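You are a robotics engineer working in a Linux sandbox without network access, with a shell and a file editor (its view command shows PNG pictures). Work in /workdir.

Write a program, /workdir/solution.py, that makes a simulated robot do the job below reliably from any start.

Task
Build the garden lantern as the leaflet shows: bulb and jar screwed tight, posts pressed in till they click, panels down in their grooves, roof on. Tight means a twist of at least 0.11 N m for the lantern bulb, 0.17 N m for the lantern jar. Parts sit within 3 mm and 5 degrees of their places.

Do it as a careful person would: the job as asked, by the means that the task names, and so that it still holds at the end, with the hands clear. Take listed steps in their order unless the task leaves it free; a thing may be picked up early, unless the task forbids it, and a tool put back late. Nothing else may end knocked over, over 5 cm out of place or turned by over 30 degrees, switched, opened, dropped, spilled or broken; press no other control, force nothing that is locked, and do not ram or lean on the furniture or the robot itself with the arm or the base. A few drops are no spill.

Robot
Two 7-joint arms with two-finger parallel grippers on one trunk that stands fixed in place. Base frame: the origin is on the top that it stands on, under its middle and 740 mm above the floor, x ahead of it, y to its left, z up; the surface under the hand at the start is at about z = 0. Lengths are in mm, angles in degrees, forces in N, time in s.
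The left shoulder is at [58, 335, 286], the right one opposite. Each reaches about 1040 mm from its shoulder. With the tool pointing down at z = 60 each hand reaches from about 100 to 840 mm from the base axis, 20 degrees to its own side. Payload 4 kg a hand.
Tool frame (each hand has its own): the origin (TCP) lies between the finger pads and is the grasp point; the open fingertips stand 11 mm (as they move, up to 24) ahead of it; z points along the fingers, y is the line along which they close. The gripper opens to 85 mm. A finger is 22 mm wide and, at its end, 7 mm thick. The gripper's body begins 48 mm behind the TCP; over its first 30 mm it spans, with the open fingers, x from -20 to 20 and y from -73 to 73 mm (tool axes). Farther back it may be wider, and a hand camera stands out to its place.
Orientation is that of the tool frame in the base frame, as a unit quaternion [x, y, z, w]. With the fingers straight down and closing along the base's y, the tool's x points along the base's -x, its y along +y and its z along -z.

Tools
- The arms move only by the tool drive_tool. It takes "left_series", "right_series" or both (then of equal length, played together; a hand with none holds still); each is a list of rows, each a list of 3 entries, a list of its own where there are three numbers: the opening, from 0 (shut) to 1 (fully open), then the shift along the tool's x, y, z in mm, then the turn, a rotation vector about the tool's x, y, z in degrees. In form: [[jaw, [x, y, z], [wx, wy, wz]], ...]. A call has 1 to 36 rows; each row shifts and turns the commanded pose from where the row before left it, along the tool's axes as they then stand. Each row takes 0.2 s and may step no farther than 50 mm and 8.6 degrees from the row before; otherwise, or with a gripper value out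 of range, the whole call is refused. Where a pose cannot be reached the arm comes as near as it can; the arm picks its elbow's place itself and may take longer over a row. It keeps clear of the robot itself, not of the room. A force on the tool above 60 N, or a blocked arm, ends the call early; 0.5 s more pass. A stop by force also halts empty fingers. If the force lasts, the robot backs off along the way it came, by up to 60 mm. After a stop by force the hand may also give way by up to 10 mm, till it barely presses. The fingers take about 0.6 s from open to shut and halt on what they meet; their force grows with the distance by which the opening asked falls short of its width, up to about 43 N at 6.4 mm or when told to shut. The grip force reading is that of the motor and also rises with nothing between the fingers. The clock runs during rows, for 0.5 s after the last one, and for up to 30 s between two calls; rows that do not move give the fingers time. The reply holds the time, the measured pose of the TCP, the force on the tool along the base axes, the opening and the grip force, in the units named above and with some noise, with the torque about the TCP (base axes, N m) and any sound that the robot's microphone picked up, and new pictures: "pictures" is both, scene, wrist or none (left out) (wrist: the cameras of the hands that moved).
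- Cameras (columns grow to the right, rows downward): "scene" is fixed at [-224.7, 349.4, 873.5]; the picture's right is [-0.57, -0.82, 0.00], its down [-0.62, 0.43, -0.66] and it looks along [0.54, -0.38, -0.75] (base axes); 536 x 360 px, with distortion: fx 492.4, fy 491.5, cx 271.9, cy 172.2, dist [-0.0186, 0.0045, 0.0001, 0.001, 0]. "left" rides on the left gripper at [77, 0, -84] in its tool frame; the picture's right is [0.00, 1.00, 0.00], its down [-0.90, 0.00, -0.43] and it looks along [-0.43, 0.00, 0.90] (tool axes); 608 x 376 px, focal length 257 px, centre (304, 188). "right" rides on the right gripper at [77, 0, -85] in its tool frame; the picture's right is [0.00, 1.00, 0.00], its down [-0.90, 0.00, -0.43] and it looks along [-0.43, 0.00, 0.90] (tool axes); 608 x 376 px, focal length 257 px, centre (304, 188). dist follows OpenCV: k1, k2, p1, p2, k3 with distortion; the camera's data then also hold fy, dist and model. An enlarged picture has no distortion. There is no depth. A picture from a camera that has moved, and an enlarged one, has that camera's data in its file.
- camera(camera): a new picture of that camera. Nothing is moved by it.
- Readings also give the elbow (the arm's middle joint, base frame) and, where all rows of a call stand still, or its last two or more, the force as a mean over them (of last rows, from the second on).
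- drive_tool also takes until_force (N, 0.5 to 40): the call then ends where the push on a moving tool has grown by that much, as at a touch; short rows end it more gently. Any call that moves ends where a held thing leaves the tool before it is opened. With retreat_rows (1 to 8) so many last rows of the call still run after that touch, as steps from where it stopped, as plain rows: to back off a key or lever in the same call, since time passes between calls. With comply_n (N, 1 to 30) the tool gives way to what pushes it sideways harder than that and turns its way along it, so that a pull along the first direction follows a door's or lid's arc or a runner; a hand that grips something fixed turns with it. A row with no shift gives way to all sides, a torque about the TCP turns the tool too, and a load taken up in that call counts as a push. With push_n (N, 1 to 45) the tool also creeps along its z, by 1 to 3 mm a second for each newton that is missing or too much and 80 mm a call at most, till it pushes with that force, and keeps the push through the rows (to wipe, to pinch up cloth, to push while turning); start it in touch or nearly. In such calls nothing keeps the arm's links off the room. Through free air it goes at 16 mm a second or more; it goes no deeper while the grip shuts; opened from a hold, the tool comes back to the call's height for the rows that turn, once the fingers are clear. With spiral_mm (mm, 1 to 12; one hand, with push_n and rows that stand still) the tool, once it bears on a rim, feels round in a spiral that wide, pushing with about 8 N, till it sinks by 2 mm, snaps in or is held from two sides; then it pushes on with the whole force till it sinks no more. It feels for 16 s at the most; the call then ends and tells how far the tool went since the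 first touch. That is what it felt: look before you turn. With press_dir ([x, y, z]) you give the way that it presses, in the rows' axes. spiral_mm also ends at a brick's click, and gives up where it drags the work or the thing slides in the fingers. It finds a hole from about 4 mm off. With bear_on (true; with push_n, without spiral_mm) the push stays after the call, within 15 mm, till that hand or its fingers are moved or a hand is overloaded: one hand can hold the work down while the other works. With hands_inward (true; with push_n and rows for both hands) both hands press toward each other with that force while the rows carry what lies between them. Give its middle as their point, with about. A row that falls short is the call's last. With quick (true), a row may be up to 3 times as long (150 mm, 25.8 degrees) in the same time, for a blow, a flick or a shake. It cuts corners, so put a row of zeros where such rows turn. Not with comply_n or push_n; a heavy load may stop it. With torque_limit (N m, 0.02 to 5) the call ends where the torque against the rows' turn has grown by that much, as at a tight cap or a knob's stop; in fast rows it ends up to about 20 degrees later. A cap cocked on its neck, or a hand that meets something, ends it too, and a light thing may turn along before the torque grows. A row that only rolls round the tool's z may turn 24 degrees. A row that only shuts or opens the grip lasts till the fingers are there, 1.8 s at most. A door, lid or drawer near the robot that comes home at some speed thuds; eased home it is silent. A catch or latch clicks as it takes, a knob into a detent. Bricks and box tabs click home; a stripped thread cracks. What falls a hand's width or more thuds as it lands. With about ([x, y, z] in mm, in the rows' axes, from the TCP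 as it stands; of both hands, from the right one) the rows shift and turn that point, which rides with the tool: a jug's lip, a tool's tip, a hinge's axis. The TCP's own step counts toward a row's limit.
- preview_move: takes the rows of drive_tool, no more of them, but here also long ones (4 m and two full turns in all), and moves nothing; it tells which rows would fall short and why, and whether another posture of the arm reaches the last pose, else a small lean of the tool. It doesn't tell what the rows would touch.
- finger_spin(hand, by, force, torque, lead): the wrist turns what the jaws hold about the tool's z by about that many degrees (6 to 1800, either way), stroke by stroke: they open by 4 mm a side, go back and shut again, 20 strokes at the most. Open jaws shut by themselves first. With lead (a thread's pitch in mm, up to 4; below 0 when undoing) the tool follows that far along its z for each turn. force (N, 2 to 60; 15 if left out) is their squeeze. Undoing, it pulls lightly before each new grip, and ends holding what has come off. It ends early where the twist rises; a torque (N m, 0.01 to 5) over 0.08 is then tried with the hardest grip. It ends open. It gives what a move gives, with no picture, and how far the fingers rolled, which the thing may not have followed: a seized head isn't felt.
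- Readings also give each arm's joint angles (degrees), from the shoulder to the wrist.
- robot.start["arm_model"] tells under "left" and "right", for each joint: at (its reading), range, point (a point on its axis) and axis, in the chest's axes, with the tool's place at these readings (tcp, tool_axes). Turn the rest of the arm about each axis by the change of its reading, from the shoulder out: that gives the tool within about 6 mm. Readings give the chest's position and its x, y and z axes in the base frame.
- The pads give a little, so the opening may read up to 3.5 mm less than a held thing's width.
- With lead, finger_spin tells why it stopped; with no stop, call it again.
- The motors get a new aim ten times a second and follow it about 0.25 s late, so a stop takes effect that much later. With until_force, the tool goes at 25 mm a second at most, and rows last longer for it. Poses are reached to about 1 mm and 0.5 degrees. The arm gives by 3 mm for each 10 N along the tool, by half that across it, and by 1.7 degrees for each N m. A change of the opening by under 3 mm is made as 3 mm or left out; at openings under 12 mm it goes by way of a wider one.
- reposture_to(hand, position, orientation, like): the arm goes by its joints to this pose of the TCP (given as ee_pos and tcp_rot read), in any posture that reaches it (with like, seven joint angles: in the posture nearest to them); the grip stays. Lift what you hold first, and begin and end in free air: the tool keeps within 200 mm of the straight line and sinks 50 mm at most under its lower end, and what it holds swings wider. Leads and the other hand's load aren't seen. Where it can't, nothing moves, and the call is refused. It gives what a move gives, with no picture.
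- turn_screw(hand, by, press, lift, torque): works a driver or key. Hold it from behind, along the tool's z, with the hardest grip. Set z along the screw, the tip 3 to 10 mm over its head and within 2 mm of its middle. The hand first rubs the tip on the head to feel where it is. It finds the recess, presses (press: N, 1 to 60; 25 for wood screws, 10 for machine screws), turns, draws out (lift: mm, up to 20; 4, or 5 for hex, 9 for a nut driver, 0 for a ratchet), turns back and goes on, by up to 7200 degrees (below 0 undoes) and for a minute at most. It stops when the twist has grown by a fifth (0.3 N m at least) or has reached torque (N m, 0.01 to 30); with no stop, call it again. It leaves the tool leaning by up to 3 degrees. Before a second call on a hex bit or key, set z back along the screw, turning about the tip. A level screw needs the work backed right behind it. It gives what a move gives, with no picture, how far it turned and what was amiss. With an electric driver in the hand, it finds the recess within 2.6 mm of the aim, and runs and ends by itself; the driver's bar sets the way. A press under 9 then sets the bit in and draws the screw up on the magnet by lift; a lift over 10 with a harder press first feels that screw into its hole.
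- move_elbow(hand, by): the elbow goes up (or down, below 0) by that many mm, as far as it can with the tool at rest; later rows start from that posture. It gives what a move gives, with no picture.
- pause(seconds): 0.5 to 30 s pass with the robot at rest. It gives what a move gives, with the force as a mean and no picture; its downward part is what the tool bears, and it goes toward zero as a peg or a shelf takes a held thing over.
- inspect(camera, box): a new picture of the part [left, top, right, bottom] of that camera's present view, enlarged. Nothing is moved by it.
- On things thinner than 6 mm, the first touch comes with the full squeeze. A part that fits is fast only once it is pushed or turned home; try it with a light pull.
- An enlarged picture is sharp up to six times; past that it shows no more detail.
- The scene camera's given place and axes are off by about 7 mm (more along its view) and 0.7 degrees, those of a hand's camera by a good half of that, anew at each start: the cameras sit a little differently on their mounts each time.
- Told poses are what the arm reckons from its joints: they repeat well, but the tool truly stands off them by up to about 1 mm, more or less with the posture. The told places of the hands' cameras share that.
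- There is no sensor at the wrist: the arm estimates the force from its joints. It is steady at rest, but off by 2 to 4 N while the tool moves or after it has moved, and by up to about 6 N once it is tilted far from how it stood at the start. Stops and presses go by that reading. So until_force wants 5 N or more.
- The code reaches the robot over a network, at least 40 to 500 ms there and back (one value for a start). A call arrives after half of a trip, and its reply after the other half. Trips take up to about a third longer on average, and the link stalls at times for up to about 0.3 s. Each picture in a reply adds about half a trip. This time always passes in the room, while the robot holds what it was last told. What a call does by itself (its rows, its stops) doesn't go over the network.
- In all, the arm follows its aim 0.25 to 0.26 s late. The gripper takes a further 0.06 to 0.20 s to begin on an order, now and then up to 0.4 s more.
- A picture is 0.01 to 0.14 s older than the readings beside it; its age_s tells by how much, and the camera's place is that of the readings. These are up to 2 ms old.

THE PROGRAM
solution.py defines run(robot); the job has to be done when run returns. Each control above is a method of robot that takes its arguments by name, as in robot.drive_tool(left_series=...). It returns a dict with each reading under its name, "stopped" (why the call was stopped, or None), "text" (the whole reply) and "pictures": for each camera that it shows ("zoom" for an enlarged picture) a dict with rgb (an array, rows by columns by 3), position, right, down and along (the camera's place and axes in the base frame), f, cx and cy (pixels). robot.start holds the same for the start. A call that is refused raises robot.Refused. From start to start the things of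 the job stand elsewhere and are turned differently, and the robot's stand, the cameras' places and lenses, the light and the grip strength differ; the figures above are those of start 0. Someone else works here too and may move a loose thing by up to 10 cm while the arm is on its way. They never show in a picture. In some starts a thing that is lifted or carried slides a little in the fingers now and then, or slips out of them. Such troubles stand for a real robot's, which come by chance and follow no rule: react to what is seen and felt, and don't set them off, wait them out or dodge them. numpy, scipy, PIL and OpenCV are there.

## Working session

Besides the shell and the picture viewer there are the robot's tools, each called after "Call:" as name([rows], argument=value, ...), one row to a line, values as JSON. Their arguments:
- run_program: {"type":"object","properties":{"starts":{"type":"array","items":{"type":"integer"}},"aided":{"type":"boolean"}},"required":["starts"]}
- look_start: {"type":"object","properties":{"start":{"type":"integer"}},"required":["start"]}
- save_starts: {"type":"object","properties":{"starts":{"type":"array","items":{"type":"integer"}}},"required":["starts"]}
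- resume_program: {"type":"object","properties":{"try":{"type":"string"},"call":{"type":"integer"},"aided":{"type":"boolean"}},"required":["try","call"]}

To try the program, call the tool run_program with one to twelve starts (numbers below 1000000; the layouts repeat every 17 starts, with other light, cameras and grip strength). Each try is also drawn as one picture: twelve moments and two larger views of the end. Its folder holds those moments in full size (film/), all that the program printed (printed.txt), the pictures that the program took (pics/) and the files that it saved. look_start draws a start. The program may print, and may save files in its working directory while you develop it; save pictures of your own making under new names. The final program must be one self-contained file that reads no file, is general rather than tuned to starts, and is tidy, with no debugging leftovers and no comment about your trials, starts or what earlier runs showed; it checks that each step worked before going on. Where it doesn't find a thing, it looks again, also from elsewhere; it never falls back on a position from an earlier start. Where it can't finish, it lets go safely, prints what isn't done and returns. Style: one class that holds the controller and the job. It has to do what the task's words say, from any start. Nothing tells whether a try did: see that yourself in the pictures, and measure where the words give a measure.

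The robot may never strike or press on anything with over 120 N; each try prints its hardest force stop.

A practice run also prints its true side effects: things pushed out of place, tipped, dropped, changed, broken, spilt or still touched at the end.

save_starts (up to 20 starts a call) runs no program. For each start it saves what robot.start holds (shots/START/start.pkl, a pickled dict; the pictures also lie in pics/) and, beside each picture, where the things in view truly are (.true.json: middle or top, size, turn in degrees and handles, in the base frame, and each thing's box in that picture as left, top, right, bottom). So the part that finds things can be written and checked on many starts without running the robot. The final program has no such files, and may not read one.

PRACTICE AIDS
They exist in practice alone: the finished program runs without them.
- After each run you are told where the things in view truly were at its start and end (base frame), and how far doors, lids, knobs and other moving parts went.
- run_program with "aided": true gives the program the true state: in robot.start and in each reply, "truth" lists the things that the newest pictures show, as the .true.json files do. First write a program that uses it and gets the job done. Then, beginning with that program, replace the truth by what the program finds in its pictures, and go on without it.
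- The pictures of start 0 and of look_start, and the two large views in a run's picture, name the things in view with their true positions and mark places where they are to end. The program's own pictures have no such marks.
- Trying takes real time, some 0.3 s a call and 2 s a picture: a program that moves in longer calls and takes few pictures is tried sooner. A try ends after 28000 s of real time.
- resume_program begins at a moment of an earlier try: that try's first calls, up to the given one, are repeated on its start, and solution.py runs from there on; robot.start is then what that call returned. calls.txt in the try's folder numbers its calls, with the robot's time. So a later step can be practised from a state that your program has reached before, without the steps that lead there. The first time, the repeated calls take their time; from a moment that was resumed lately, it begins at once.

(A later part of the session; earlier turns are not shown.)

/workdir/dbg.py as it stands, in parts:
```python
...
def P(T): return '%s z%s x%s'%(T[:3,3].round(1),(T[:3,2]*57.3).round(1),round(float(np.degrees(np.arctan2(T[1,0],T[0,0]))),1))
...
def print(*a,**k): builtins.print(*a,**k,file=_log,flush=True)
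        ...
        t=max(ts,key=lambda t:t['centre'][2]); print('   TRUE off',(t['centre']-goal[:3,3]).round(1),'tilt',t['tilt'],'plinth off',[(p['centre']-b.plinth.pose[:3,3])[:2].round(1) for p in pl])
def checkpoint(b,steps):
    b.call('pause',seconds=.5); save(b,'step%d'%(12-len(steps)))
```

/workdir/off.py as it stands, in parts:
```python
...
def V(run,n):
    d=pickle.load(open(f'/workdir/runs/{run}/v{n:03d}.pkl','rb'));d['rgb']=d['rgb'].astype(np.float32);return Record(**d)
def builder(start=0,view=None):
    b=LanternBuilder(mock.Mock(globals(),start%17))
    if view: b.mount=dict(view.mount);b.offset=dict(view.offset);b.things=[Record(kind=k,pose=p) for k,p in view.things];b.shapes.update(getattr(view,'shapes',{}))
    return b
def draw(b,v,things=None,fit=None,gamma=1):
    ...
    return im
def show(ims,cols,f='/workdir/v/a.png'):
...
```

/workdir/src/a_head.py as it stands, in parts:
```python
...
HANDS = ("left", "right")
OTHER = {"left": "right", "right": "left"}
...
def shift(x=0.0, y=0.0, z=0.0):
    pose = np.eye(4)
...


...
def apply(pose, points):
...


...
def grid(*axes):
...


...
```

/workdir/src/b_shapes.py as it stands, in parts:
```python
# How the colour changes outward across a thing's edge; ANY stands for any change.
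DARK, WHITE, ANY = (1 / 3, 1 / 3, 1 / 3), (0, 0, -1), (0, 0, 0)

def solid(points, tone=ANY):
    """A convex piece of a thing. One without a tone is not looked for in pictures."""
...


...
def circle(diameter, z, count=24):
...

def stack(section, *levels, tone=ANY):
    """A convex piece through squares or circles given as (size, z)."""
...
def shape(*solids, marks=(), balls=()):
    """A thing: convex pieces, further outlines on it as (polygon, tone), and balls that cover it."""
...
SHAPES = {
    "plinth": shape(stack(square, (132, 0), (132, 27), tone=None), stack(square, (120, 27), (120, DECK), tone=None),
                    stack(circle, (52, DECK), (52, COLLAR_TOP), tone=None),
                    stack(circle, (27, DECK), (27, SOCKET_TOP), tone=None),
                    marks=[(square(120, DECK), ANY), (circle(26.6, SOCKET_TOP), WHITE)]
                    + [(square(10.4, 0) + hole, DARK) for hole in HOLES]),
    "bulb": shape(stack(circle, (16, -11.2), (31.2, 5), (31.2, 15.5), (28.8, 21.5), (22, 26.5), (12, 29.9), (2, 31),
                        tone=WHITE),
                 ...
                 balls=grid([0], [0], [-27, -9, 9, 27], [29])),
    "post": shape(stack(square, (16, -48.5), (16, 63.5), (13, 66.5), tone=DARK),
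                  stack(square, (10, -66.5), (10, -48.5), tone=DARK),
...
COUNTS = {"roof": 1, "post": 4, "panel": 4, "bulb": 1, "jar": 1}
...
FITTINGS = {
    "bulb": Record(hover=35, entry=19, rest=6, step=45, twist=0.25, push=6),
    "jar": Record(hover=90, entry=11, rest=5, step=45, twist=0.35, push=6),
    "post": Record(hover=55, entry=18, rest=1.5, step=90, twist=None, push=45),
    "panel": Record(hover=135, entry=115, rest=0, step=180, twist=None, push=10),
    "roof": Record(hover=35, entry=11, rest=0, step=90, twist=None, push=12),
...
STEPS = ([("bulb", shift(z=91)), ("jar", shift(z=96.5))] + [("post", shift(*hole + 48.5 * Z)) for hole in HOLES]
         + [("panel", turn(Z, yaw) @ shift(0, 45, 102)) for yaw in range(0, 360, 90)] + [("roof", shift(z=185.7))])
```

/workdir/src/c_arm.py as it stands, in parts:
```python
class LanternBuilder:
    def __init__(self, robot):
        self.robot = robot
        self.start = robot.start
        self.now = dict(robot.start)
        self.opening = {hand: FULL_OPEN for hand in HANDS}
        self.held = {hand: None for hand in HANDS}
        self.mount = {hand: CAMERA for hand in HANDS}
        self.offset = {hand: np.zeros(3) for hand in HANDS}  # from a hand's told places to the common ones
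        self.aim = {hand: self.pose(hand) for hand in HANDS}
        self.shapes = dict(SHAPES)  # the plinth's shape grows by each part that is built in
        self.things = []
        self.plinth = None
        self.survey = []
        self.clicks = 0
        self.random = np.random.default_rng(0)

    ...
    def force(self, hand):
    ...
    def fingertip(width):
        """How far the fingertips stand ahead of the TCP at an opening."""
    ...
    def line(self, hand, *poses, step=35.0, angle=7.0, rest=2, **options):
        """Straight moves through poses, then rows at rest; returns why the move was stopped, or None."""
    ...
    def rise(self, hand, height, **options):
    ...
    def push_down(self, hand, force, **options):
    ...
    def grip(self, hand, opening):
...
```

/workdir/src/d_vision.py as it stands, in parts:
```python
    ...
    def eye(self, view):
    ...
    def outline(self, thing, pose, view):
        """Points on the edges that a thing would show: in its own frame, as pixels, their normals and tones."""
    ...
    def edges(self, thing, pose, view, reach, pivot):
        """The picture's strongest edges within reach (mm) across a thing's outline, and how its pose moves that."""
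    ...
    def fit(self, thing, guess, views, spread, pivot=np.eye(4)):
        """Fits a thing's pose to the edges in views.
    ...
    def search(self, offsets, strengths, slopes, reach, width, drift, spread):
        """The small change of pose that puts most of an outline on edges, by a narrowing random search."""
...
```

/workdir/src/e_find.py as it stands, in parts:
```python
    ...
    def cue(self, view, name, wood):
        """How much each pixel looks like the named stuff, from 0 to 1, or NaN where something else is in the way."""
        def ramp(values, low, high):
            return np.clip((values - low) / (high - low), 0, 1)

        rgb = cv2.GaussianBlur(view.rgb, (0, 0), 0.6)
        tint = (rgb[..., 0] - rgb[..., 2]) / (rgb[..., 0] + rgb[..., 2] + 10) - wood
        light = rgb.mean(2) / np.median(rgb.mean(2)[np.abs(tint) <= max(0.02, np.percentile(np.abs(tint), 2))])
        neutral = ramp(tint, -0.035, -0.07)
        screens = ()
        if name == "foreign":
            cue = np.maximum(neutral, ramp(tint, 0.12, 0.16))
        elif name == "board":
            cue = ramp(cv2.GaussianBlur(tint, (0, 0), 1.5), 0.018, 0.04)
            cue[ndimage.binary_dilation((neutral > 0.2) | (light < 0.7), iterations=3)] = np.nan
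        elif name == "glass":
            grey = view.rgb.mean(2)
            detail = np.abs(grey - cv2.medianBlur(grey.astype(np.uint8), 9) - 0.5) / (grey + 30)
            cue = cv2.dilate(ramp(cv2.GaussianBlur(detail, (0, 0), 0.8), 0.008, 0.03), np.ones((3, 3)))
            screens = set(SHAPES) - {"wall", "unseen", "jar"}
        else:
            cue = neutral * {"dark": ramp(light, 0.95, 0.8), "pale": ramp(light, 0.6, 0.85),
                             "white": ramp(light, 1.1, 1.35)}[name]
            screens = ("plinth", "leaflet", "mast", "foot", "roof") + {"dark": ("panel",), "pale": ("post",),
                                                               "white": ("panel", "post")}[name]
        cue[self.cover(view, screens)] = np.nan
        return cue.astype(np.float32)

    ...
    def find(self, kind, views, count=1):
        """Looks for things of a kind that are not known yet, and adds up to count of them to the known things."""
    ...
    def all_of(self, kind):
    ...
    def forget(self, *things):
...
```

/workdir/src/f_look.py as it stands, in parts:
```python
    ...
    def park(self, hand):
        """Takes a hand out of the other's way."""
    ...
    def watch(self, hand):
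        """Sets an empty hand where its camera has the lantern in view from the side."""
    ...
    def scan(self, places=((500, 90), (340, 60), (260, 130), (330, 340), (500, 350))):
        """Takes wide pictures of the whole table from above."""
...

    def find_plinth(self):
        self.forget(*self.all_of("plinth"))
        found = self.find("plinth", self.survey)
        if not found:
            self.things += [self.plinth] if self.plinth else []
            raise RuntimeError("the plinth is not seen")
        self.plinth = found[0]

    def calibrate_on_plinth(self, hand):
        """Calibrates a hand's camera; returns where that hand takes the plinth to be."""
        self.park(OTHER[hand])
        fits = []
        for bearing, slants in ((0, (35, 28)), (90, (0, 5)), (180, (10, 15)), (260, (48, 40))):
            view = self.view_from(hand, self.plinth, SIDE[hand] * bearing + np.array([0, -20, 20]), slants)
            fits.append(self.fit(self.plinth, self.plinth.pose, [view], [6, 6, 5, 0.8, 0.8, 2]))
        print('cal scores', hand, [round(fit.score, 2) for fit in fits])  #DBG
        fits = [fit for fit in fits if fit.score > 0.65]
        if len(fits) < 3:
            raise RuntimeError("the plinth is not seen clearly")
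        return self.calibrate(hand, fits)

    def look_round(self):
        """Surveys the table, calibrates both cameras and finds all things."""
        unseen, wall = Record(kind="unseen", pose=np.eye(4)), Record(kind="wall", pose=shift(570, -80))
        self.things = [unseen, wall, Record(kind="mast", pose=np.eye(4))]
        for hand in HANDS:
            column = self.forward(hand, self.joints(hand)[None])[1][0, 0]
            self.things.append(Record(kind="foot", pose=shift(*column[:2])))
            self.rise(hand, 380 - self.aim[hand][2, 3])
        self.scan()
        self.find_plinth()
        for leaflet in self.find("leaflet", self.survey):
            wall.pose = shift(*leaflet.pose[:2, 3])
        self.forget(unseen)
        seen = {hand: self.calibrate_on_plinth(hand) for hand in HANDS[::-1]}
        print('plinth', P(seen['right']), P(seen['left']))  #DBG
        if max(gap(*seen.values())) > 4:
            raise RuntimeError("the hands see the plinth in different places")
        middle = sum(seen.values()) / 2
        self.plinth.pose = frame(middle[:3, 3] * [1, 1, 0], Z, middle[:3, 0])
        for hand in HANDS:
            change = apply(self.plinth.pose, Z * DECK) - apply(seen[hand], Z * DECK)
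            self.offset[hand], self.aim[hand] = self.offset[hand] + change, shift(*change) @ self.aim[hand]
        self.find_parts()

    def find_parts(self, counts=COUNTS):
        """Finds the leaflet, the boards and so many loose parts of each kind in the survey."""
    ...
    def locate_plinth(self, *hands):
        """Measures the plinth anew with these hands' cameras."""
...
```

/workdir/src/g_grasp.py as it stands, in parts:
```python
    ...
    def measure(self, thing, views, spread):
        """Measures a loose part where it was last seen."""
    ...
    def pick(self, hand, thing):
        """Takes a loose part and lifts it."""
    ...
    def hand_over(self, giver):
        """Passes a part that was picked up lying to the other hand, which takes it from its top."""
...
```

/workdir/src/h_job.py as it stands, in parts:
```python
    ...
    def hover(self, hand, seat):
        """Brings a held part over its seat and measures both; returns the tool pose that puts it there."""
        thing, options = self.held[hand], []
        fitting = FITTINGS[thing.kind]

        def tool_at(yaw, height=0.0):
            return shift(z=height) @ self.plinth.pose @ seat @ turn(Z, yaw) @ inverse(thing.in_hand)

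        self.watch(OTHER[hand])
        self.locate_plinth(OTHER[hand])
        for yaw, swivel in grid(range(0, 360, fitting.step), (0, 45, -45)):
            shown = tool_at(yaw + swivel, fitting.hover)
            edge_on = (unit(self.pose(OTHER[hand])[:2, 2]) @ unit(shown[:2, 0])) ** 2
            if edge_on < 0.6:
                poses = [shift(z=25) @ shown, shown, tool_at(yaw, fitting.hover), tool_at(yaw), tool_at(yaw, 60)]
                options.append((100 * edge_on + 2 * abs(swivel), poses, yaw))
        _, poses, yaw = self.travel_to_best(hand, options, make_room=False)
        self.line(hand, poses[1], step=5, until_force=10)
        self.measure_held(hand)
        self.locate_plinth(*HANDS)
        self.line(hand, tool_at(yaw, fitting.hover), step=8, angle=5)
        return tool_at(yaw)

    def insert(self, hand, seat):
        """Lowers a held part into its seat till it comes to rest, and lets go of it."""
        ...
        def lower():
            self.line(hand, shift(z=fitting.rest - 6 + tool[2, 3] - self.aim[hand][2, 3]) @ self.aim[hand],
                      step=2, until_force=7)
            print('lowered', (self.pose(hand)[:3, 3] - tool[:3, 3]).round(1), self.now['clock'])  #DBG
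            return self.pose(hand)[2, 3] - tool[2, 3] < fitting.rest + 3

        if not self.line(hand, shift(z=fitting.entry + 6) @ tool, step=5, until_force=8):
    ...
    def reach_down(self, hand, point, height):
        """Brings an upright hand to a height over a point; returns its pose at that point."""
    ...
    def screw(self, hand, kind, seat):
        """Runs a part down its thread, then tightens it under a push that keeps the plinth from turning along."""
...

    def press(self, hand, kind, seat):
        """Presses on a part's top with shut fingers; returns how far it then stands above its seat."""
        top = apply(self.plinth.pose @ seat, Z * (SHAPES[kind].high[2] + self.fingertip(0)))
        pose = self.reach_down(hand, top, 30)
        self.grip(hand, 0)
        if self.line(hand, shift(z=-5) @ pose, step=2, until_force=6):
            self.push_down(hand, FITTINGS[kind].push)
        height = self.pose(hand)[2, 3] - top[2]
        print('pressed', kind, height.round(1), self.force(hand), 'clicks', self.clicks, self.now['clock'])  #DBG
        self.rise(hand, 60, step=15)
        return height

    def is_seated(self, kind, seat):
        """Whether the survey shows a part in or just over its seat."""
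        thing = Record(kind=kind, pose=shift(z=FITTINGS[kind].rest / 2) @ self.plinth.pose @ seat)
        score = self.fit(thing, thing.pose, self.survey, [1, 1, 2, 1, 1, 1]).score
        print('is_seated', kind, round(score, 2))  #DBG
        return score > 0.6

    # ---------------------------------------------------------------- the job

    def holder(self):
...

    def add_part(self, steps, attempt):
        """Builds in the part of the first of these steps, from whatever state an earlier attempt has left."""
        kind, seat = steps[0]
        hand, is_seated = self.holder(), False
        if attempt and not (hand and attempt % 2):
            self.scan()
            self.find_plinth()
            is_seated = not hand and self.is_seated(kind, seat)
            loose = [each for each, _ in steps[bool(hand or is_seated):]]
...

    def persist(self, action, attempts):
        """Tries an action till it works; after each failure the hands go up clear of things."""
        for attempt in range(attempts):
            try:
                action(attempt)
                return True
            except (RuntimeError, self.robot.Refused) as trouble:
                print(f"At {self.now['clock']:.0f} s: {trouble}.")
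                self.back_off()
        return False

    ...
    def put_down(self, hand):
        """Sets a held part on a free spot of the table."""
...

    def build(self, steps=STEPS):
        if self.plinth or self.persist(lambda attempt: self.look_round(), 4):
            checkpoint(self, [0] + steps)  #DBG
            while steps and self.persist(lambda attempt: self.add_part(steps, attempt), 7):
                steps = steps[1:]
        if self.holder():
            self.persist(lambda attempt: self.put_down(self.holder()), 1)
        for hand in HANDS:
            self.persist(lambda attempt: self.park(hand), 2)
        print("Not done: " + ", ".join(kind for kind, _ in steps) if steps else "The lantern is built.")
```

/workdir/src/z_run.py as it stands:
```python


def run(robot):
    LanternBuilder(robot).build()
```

```bash
cd /workdir && cat > sm.py <<'E'
"""sm.py RUNPREFIX : condensed view of the logs"""
import sys,glob,re
for f in sorted(glob.glob(f'runs/{sys.argv[1]}*/log.txt'),key=lambda f:int(f.split('start')[1].split('/')[0])):
    L=open(f).read().split('\n'); T='\n'.join(L); n=int(f.split('start')[1].split('/')[0])
    def mn(p): 
        v=[float(x) for x in re.findall(p,T,re.M)]; return '%.2f'%min(v) if v else '-'
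    print('==',n,'L%d'%(n%17),L[-2][:60],'| cal',re.findall(r'^calib.*\] (\S+)',T,re.M),'plinth',mn(r'^locate plinth.* (\S+) v'),'meas',mn(r'^measure.* (\S+) moved'),'held',mn(r'^held.*\[(\S+),'),'spirals',T.count('first touch'),'press',' '.join(re.findall(r'^pressed \w+ (\S+)',T,re.M)))
    for i,l in enumerate(L):
        if l.startswith('At '): print('    ',L[i-1][:150]);print('  ',l[:170])
        elif re.search('heard: (?!snap)',l) or ('!' in l and not re.search('snap|twist at|torque grew|sank and',l)): print('  ',re.sub(r' p \[.*\| ',' ',l)[:200])
E
python sm.py 017; grep -v "^   [a-z]" runs/017_start5/log.txt | head -48 | sed 's/ T \[.*| / /' | cut -c1-170
```

```text
== 3 L3 Not done: roof | cal ['0.172', '0.139'] plinth 0.54 meas 0.68 held 0.58 spirals 0 press -0.3 0.1 -0.1 -0.3 -0.2 -0.1 -0.5 -0.6 -0.6 -0.6
     locate plinth [307.5 -39.2   0. ] z[-0.   0.  57.3] x86.9 0.54 v 132
   At 1007 s: the plinth is not where it was.
        stands [ 305.3 -285.1    0.4] z[ 0.1  0.1 57.3] x6.0 
   At 1075 s: no roof is seen.
        stands [ 305.2 -285.3    0.5] z[ 0.1  0.  57.3] x6.0 
   At 1131 s: no roof is seen.
        stands [ 305.1 -285.3    0.5] z[ 0.1  0.1 57.3] x6.1 
   At 1180 s: no roof is seen.
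        stands [ 305.1 -285.1    0.6] z[ 0.1  0.1 57.3] x6.1 
   At 1233 s: no roof is seen.
        stands [ 305.1 -285.2    0.4] z[ 0.1  0.1 57.3] x6.0 
   At 1287 s: no roof is seen.
        stands [ 305.3 -285.4    0.4] z[ 0.1  0.  57.3] x6.2 
   At 1327 s: no roof is seen.
== 5 L5 The lantern is built. | cal ['0.173', '0.133'] plinth 0.59 meas 0.74 held 0.58 spirals 0 press -0.4 -0.2 -0.5 -0.4 -0.5 -0.4 -1.4 -1.3 -1.2 -1.5 -0.9
cal scores right [0.94, 0.91, 0.93, 0.92]
calib right [-1.54  1.84  2.12  0.17  0.05  0.28] 0.173
cal scores left [0.95, 0.95, 0.94, 0.93]
calib left [ 0.3   1.97  8.38  0.24  0.54 -0.26] 0.133
plinth [370.2 -71.1   0.3] z[-0.   0.1 57.3] x15.8 [370.1 -69.6   0.3] z[ 0.   0.  57.3] x16.3
locate plinth [370.1 -70.   -0. ] z[ 0.  -0.  57.3] x15.8 0.94 v 19
measure bulb [443.3 155.9  25.1] z[34.6 45.6 -1.3] x58.6 0.78 moved [2.  0.4] v 20
measure bulb [444.  156.3  26. ] z[34.9 45.4 -0.5] x67.8 0.86 moved [1.2 0.9] v 22
pick left cost 0 short 0.7 width 30.8 [ 15.2  39.1 -10.1 110.1   9.8  31.9 -84.3] 135.8
held bulb change [-0.1 -0.1  0.5] [0.  0.2 0.6] [0.76, 0.76] v 23
taken 30.8 [ 4.9 -0.8 -4.2] [ 1.  -1.9  0.4] 160.6
locate plinth [369.5 -70.7   0.1] z[ 0.   0.  57.3] x16.2 0.9 v 25
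held bulb change [ 0.7  0.1 -0.9] [ 0.   0.3 -0.2] [0.58, 0.57] v 26
locate plinth [369.7 -70.7   0. ] z[ 0.1  0.  57.3] x16.2 0.74 v 28
   TRUE off [ 0.3  0.7 23. ] tilt 1 plinth off [array([0.3, 0.7])]
lowered [0.  0.3 5.9] 193.8
engaged [0.4 0.4 5.4] [0.7 1.6 4.4]
locate plinth [369.4 -70.7   0. ] z[ 0.   0.  57.3] x16.3 0.86 v 30
  !finger_spin t 270.0 p [370.3 -70.  113.6] F [ 0.   0.5 -0.9] fingers rolled: 612.0 / strokes: 6 / stopped: the twist at the wrist rose to the torque asked for
  !drive_tool t 277.6 p [370.4 -69.9 113.3] F [0.4 1.1 0.2] stopped in row 20 (right hand): the torque grew by the amount asked; cp is now the measured one
tighten bulb 6.3 [-0.1, 0.19, 0.15] True
  !drive_tool t 283.7 p [370.4 -70.  113.2] F [ 0.1  1.3 -0.5] stopped in row 9 (right hand): the torque grew by the amount asked; cp is now the measured one
tighten bulb 1.1 [-0.32, 0.22, 0.17] True
pressed bulb -0.4 [-0.8  0.   6.3] clicks 0 301.8
DONE bulb 303.9
locate plinth [370.1 -69.8  -0.1] z[ 0.1 -0.  57.3] x15.8 0.92 v 31
measure jar [304.4 159.8  34.9] z[-54.8 -16.5  -1.7] x-164.0 0.74 moved [1. 2.] v 32
measure jar [302.9 159.2  34.7] z[-55.1 -15.7  -2.2] x-163.9 0.85 moved [1.6 0.9] v 34
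pick left cost 20 short 0.6 width 50.8 [ -4.3  43.9 -38.3 120.5  20.3  38.3 -63.2] 334.8
held jar change [-0.4 -0.   0.1] [ 0.1 -1.   0.4] [0.68, 0.68] v 35
taken 50.8 [ 4.3  1.2 -3.4] [ 1.  -3.  -0.8] 359.7
locate plinth [370.  -70.7  -0. ] z[ 0.   0.  57.3] x16.3 0.92 v 37
held jar change [-2.4  0.2  0.6] [ 0.1 -2.  -0.3] [0.65, 0.67] v 38
locate plinth [370.  -70.3   0.2] z[ 0.1  0.  57.3] x16.1 0.84 v 40
   TRUE off [-1.   0.3 13.5] tilt 3 plinth off [array([-0. ,  0.3])]
lowered [-0.6  0.3  9.7] 388.9
lowered [1.3 0.8 4.1] 408.4
engaged [2.6 2.4 3.2] [-4.6 -3.1  6.2]
locate plinth [369.4 -70.4  -0. ] z[ 0.   0.  57.3] x16.6 0.81 v 42
  !finger_spin t 446.0 p [369.8 -69.4 138.7] F [ 0.1  1.1 -0.9] fingers rolled: 151.0 / strokes: 3 / stopped: the twist at the wrist rose to the torque asked for
  !drive_tool t 460.0 p [370.  -69.4 138.6] F [ 0.7  0.2 -0.2] stopped in row 35 (right hand): the torque grew by the amount asked; cp is now the measured one
tighten jar 13.8 [-0.33, 0.23, 0.21] True
  !drive_tool t 466.4 p [370.  -69.4 138.7] F [ 0.6  0.3 -0.3] stopped in row 8 (right hand): the torque grew by the amount asked; cp is now the measured one
tighten jar 0.4 [-0.42, 0.26, 0.29] True
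pressed jar -0.2 [-0.8  0.4  7.1] clicks 0 484.6
DONE jar 486.7
locate plinth [369.5 -70.5   0. ] z[ 0.   0.  57.3] x16.6 0.97 v 43
measure post [ 208.8 -403.    74.4] z[ 0.1  0.1 57.3] x-5.2 0.81 moved [1.8 1.5] v 44
```

```bash
cd /workdir && grep "is_seated\|  plinth" runs/017_start3/log.txt | head -5; grep "TRUE\|^lowered" runs/017_start[35]/log.txt | sed 's/.*log.txt://; s/plinth off.*//' | tr -s ' ' | tr '\n' ';'; cat > t3.py <<'E'
from off import *
ims=[]
for n in (38,39):
    v=V('017_start5',n);b=builder(5,v);t=b.all_of('jar')[0]
    im=cv2.resize(v.rgb[...,::-1].astype(np.uint8),None,fx=2.4,fy=2.4,interpolation=cv2.INTER_CUBIC)
    for pose,c in ((t.pose,(0,255,0)),([p for k,p in V('017_start5',40).things if k=='jar'][0],(0,0,255))):
        for p in b.outline(t,pose,v)[1]: cv2.circle(im,tuple((((p+.5)*2.4-.5)*16).round().astype(int).tolist()),20,c,-1,cv2.LINE_AA,4)
    ims.append(im[:,400:1060])
show(ims,2)
E
python t3.py
```

```text
   plinth [307.5 -38.9  -0. ] z[ 0.   0.  57.3] x86.9 (0.68, 0.53)
is_seated roof 0.24
   plinth [ 561.  -217.1    2.5] z[ 0.1 -0.1 57.3] x-1.4 (0.47, 0.51)
is_seated roof 0.24
   plinth [ 560.1 -217.4    3.8] z[ 0.3  0.  57.3] x-1.0 (0.48, 0.53)
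 TRUE off [ 0.3 1. 22. ] tilt 3 ;lowered [0.1 0.5 6.3] 174.8; TRUE off [-0.7 -0.1 14.5] tilt 1 ;lowered [ 0.6 -0. 4.1] 356.4; TRUE off [-0.1 -0.1 20.5] tilt 0 ;lowered [0.1 0.1 3.2] 490.7; TRUE off [-0.1 1. 20.5] tilt 0 ;lowered [0.5 0.2 2.8] 550.2; TRUE off [-0.1 -0.2 20.5] tilt 0 ;lowered [-0. 0.4 3. ] 607.6; TRUE off [ 0.1 0.4 20.5] tilt 0 ;lowered [0.1 0. 3.1] 663.3; TRUE off [ -0.5 -0.2 119. ] tilt 0 ;lowered [ 0.5 0.1 113.2] 726.6;lowered [-0.1 1. 0.2] 743.6; TRUE off [ -0.8 -0.1 118. ] tilt 0 ;lowered [ 0.3 0.1 -0.1] 815.7; TRUE off [ -0.2 -0.3 120. ] tilt 0 ;lowered [-0.5 1.1 -0.6] 883.8; TRUE off [ -0.8 0. 119. ] tilt 1 ;lowered [1.5 0.3 0.1] 944.1; TRUE off [-0.5 0.4 15.3] tilt 0 ;lowered [-0.5 -0.1 0.3] 1004.0; TRUE off [ 0.3 0.7 23. ] tilt 1 ;lowered [0. 0.3 5.9] 193.8; TRUE off [-1. 0.3 13.5] tilt 3 ;lowered [-0.6 0.3 9.7] 388.9;lowered [1.3 0.8 4.1] 408.4; TRUE off [ 0.2 0. 19.5] tilt 0 ;lowered [-0.2 -0.2 3.1] 543.1; TRUE off [-0.5 -0.1 19.5] tilt 0 ;lowered [-0.1 0.2 3.6] 628.3; TRUE off [-0.2 0.1 20.5] tilt 0 ;lowered [-0. 0.3 2.4] 701.5; TRUE off [ 0.3 0.5 20.5] tilt 0 ;lowered [-0.3 0.2 2.5] 767.5; TRUE off [ -0.1 -0.4 119. ] tilt 0 ;lowered [ 0. -0.3 0.4] 852.1; TRUE off [ -0.6 0.3 119. ] tilt 1 ;lowered [ 0.8 -0.8 0.5] 937.4; TRUE off [ -0.5 1.9 119. ] tilt 0 ;lowered [0.7 0.3 2.8] 1021.6; TRUE off [ -1. -0.1 119. ] tilt 0 ;lowered [ 0.2 -0.1 0.3] 1101.2; TRUE off [-0.1 -0.5 15.3] tilt 0 ;lowered [0. 0.3 0.2] 1179.0;
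```

View /workdir/v/a.png

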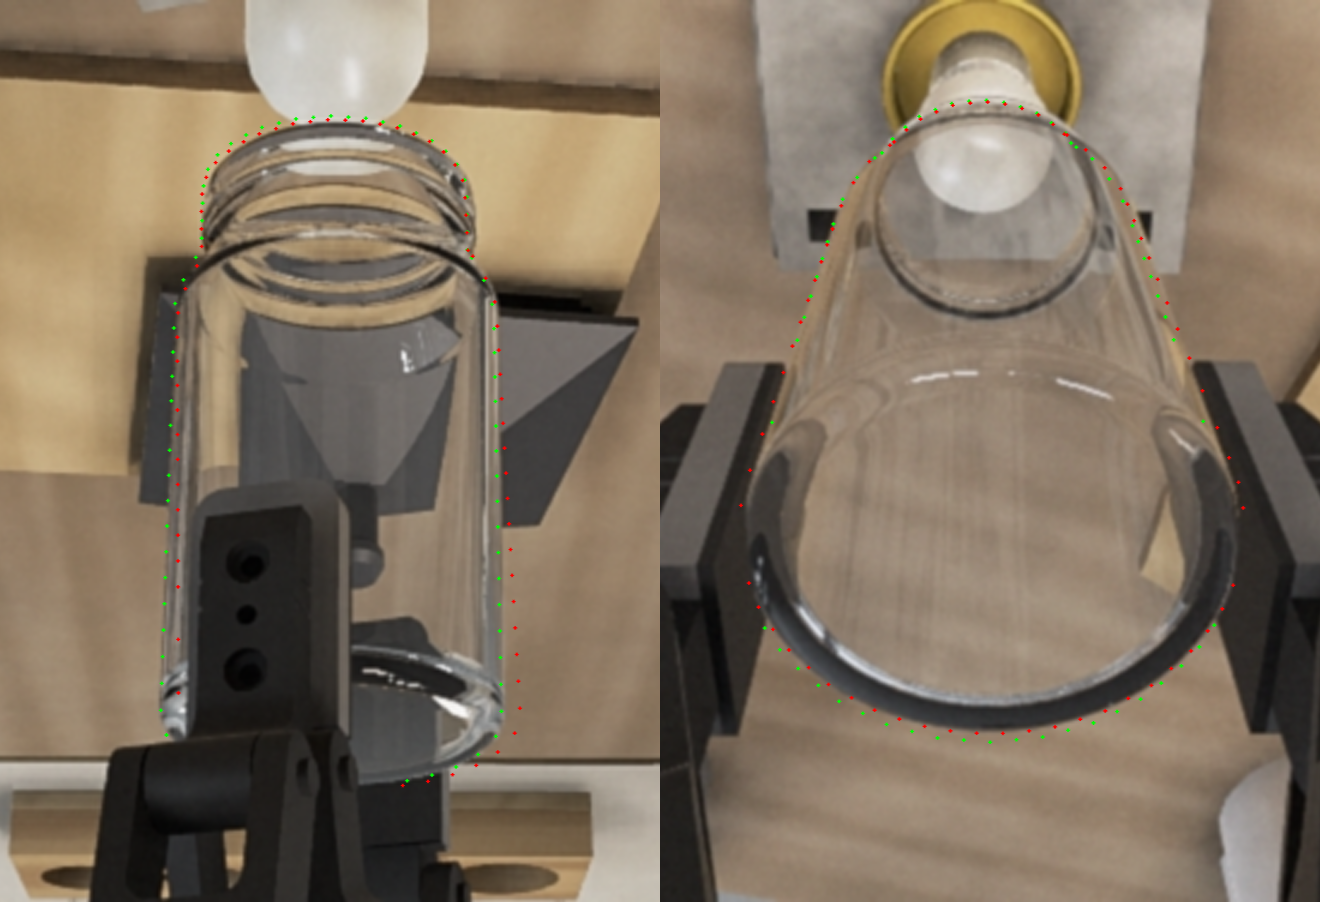

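```bash
cd /workdir && cat > t4.py <<'E'
from off import *
import re,sys
def sets(kind,runs):
    out=[]
    for r in runs:
        T=open(f'runs/{r}/log.txt').read()
        ms=re.findall(rf'^held {kind}.* v (\d+)',T,re.M)+re.findall(rf'^measure {kind}.* v (\d+)',T,re.M)[:1]
        for n in map(int,ms):
            vs=[V(r,n),V(r,n+1)];b=builder(int(r.split('start')[1]),vs[0]);out.append((b,b.all_of(kind)[0],vs))
    return out
def jar(p):
    D,zs,zn,dn,zb,zt,rt,dm=p
    return shape(stack(circle,(dn,zn),(D,zs),(D,zt-rt),(D-.6*rt,zt-.3*rt),(D-2*rt,zt)),stack(circle,(dm,zb),(dn,zb+3),(dn,zn)))
def bulb(p):
    d0,z0,D,z1,z2,zt,ds,zb,zc,db,dm=p;h=zt-z2
    return shape(stack(circle,(d0,z0),(dm,(z0+2*z1)/3),(D,z1),*[(D*np.cos(a),z2+h*np.sin(a)) for a in np.radians([0,22,45,67,86])],tone=WHITE),stack(circle,(db,zb),(ds,zc),(ds,z0)))
kind=sys.argv[1];S=sets(kind,['017_start3','017_start5']);f=globals()[kind]
p=np.array({'jar':[50.4,-25,-33,43.5,-47.3,47.3,3,41],'bulb':[16,-11.2,31.2,7,15.5,31,12.8,-31,-26.5,5.4,28]}[kind],float)
def score(p,refit=False):
    tot=[]
    for b,t,vs in S:
        b.shapes[kind]=f(p)
        if refit: t.pose=b.fit(t,t.pose,vs,[.7,.7,.7,.7,.7,.01]).pose
        w=[]
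        for v in vs:
            e=b.edges(t,t.pose,v,1.5,np.eye(4))
            if e: w+=list((e.strengths*np.exp(-(e.offsets/np.hypot(.3,e.scale)[:,None])**2/2)).max(1))
        tot.append(np.mean(w))
    return np.array(tot)
for step in (.8,.5,.3,.2):
    best=score(p,True).mean()
    for i in range(len(p)):
        for d in (1,-1):
            for k in range(3):
                q=p.copy();q[i]+=d*step;s=score(q).mean()
                if s>best+1e-3:best,p=s,q
                else:break
    print(p,score(p))
E
python t4.py jar & python t4.py bulb > /tmp/b.txt; wait; cat /tmp/b.txt
```

```text
[ 50.4 -25.8 -33.   43.5 -47.3  47.3   3.   41. ] [0.73 0.7  0.74 0.74 0.74 0.73]
[ 50.4 -25.8 -32.5  43.5 -47.3  47.3   3.   41.5] [0.73 0.72 0.74 0.75 0.75 0.74]
[ 50.4 -25.8 -32.5  43.5 -47.3  47.3   3.   41.5] [0.74 0.72 0.76 0.76 0.75 0.74]
[ 50.4 -25.8 -32.5  43.5 -47.3  47.3   3.   41.7] [0.74 0.72 0.75 0.76 0.75 0.74]
[ 16.8 -11.2  31.2   7.   16.3  31.   12.8 -31.8 -26.5   4.6  28. ] [0.66 0.66 0.75 0.71 0.59 0.81]
[ 16.8 -11.2  31.2   7.   16.3  31.   12.8 -31.8 -27.    5.1  28. ] [0.69 0.68 0.8  0.74 0.6  0.83]
[ 16.8 -11.2  31.2   6.7  16.3  31.   12.8 -31.8 -27.3   5.1  28. ] [0.71 0.67 0.81 0.76 0.64 0.85]
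[ 16.6 -11.2  31.4   6.3  16.3  31.   12.8 -31.8 -27.3   5.1  28. ] [0.78 0.67 0.82 0.75 0.65 0.85]
```

```bash
cd /workdir && python - <<'E'
s=open('src/b_shapes.py').read()
a=s.index('    "bulb": shape(');b=s.index('    "post": shape(')
s=s[:a]+'''    "bulb": shape(stack(circle, (16.6, -11), (28, 0.7), (31.3, 6.6), (31.3, 16.5), (29, 22), (22.2, 26.9), (12.3, 30),
                        (2, 31.2), tone=WHITE),
                  stack(circle, (5.1, -31.5), (12.8, -27), (12.8, -11)),
                  balls=[[0, 0, 15, 16], [0, 0, 3, 16], [0, 0, -14, 8], [0, 0, -24, 7]]),
    "jar": shape(stack(circle, (43.5, -32.5), (50.4, -25.8), (50.4, 44.3), (48.6, 46.4), (44.4, 47.3)),
                 stack(circle, (41.7, -47.3), (43.5, -44.3), (43.5, -32.5)), balls=grid([0], [0], [-27, -9, 9, 27], [29])),
'''+s[b:]
open('src/b_shapes.py','w').write(s)
E
cat > t3.py <<'E'
from off import *
import re
ims=[]
for r in ('017_start3','017_start5'):
    n=int(re.findall(r'^held bulb.* v (\d+)',open(f'runs/{r}/log.txt').read(),re.M)[1])
    for k in (0,1):
        v=V(r,n+k);b=builder(5,V(r,n+2));t=b.all_of('bulb')[0];ims.append(draw(b,v,[t])[:,140:470])
show(ims,4)
E
python t3.py; grep "^held bulb" runs/017_start3/log.txt
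```

```text
held bulb change [0.2 0.2 0.5] [-0.  -3.  -0.2] [0.68, 0.68] v 23
held bulb change [ 0.3  0.1 -0.2] [ 0.  -1.   0.2] [0.58, 0.54] v 26
```

View /workdir/v/a.png

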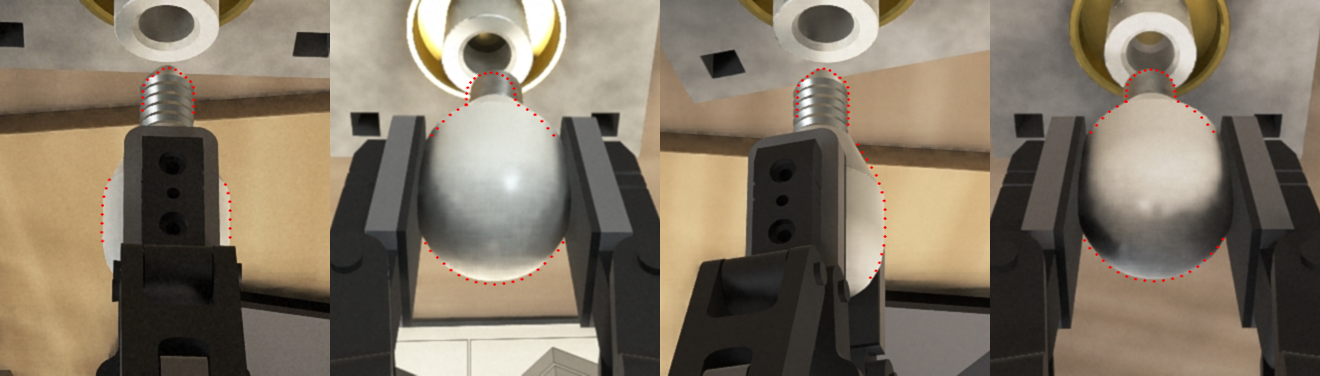

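```bash
cd /workdir && python - <<'E'
s=open('src/b_shapes.py').read()
s=s.replace("DARK, WHITE, ANY = (1 / 3, 1 / 3, 1 / 3), (0, 0, -1), (0, 0, 0)","DARK, WHITE, COLOURLESS, ANY = (1 / 3, 1 / 3, 1 / 3), (0, 0, -1), (0.8, 0, -1), (0, 0, 0)")
s=s.replace("(2, 31.2), tone=WHITE)","(2, 31.2), tone=COLOURLESS)")
s=s.replace("entry=11, rest=5,","entry=10, rest=4,").replace("rest=1.5,","rest=3,")
s+='''

def lantern(count):
    """The plinth's shape with the parts of so many steps on it; of those, the dark ones show well."""
    pieces = [solid(apply(seat, piece.points), DARK if piece.tone == DARK else None)
              for kind, seat in STEPS[:count] for piece in SHAPES[kind].solids]
    return shape(*SHAPES["plinth"].solids, *pieces, marks=SHAPES["plinth"].marks)
'''
open('src/b_shapes.py','w').write(s)

s=open('src/c_arm.py').read()
s=s.replace("        self.plinth = None\n","        self.plinth = None\n        self.done = 0  # steps\n")
open('src/c_arm.py','w').write(s)

s=open('src/e_find.py').read()
s=s.replace('''            cue = np.maximum(neutral, ramp(tint, 0.12, 0.16))
''','''            cue = np.maximum(neutral, ramp(tint, 0.12, 0.16))
            screens = ("leaflet",)
''')
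open('src/e_find.py','w').write(s)

s=open('src/f_look.py').read()
a=s.index('    def find_plinth');b=s.index('    def calibrate_on_plinth')
s=s[:a]+'''    def find_plinth(self, *counts):
        """Finds the plinth in the survey, with the parts of one of these numbers of steps on it."""
        self.forget(self.plinth)
        finds = []
        for count in counts:
            self.shapes["plinth"] = lantern(count)
            finds += [(thing, count) for thing in self.find("plinth", self.survey)]
            self.forget(*self.all_of("plinth"))
        print('find plinth', [(P(t.pose), t.dbg, c) for t, c in finds])  #DBG
        self.plinth, count = max(finds, key=lambda each: each[0].belief, default=(self.plinth, counts[0]))
        self.shapes["plinth"] = lantern(count)
        self.things += [self.plinth] if self.plinth else []
        if not finds:
            raise RuntimeError("the plinth is not seen")

'''+s[b:]
s=s.replace('''        self.find_plinth()
        for leaflet in self.find("leaflet", self.survey):
            wall.pose = shift(*leaflet.pose[:2, 3])
''','''        for leaflet in self.find("leaflet", self.survey):
            wall.pose = shift(*leaflet.pose[:2, 3])
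        self.find_plinth(0)
''')
open('src/f_look.py','w').write(s)

s=open('src/h_job.py').read()
s=s.replace("(0, 45, -45)):","(0, 45, -45, 80, -80)):").replace("(100 * edge_on + 2 * abs(swivel), poses, yaw)","(300 * edge_on + abs(swivel), poses, yaw)")
s=s.replace("< fitting.rest + 3\n","< min(fitting.rest + 5, (fitting.rest + fitting.entry) / 2)\n")
a=s.index('    def is_seated');b=s.index('    # ---------------------------------------------------------------- the job')
s=s[:a]+s[b:]
a=s.index('    def press(');b=s.index('    # ---------------------------------------------------------------- the job')
s=s[:a]+'''    def press(self, hand, kind, seat, start=30):
        """Presses on a part's top with shut fingers; returns how far it then stands above its seat."""
        top = apply(self.plinth.pose @ seat, Z * (SHAPES[kind].high[2] + self.fingertip(0)))
        pose = self.reach_down(hand, top, start)
        self.grip(hand, 0)
        if self.line(hand, shift(z=-6) @ pose, step=2, until_force=6):
            is_low = self.pose(hand)[2, 3] < top[2] + FITTINGS[kind].rest + 4
            self.push_down(hand, FITTINGS[kind].push if is_low else 6)
        height = self.pose(hand)[2, 3] - top[2]
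        print('pressed', kind, height.round(1), self.force(hand), 'clicks', self.clicks, self.now['clock'])  #DBG
        self.rise(hand, 60, step=15)
        return height

'''+s[b:]
a=s.index('    def add_part(');b=s.index('    def persist(')
s=s[:a]+'''    def look_again(self):
        """Finds all things anew; tells whether this step's part is neither loose nor in a hand."""
        self.scan()
        self.find_plinth(*range(self.done, self.done + (1 if self.holder() else 2)))
        loose = [kind for kind, _ in STEPS[self.done + bool(self.holder()):]]
        self.find_parts({kind: loose.count(kind) for kind in COUNTS})
        return not self.holder() and len(self.all_of(loose[0])) < loose.count(loose[0])

    def fetch(self, kind, attempt):
        """Gets a part into a hand, held from its top, and returns that hand. Attempts vary the part and the hand."""
        if not self.holder():
            parts = self.all_of(kind)
            if not parts:
                raise RuntimeError(f"no {kind} is seen")
            thing = parts[attempt % len(parts)]
            nearer = "left" if thing.pose[1, 3] > 0 else "right"
            self.pick(OTHER[nearer] if attempt % 3 == 2 else nearer, thing)
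        if self.held[self.holder()].in_hand[2, 2] > -0.7:
            self.hand_over(self.holder())
        return self.holder()

    def add_part(self, attempt):
        """Does the next step, from whatever state an earlier attempt has left."""
        kind, seat = STEPS[self.done]
        hand, is_seated = HANDS[attempt % 2], False
        if attempt and not (self.holder() and attempt % 2) and self.look_again():
            self.watch(OTHER[hand])
            is_seated = -3 < self.press(hand, kind, seat, FITTINGS[kind].hover) < FITTINGS[kind].rest + 3
        if not is_seated:
            self.shapes["plinth"] = lantern(self.done)
            hand = self.fetch(kind, attempt)
            self.insert(hand, seat)
        self.shapes["plinth"] = lantern(self.done + 1)
        self.locate_plinth(*HANDS)
        if FITTINGS[kind].twist:
            self.screw(hand, kind, seat)
        if abs(self.press(hand, kind, seat)) > 2.5:
            raise RuntimeError(f"the {kind} is not felt at its height")
        if kind == "post" and not self.clicks:
            raise RuntimeError("the post has not clicked")
        self.done, self.clicks = self.done + 1, 0
        print('DONE', kind, self.now['clock']); checkpoint(self)  #DBG

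'''+s[b:]
a=s.index('    def build(')
s=s[:a]+'''    def build(self):
        is_going = self.persist(lambda attempt: self.look_round(), 4)
        checkpoint(self)  #DBG
        while is_going and self.done < len(STEPS):
            is_going = self.persist(self.add_part, 7)
        if self.holder():
            self.persist(lambda attempt: self.put_down(self.holder()), 1)
        for hand in HANDS:
            self.persist(lambda attempt: self.park(hand), 2)
        undone = ", ".join(kind for kind, _ in STEPS[self.done:])
        print(f"Not done: {undone}." if undone else "The lantern is built.")
'''
open('src/h_job.py','w').write(s)
s=open('dbg.py').read()
s=s.replace("def checkpoint(b,steps):","def checkpoint(b):").replace("(12-len(steps))","b.done")
open('dbg.py','w').write(s)
E
./build.sh dbg.py src/z_run.py
```

```text
(no output)
```

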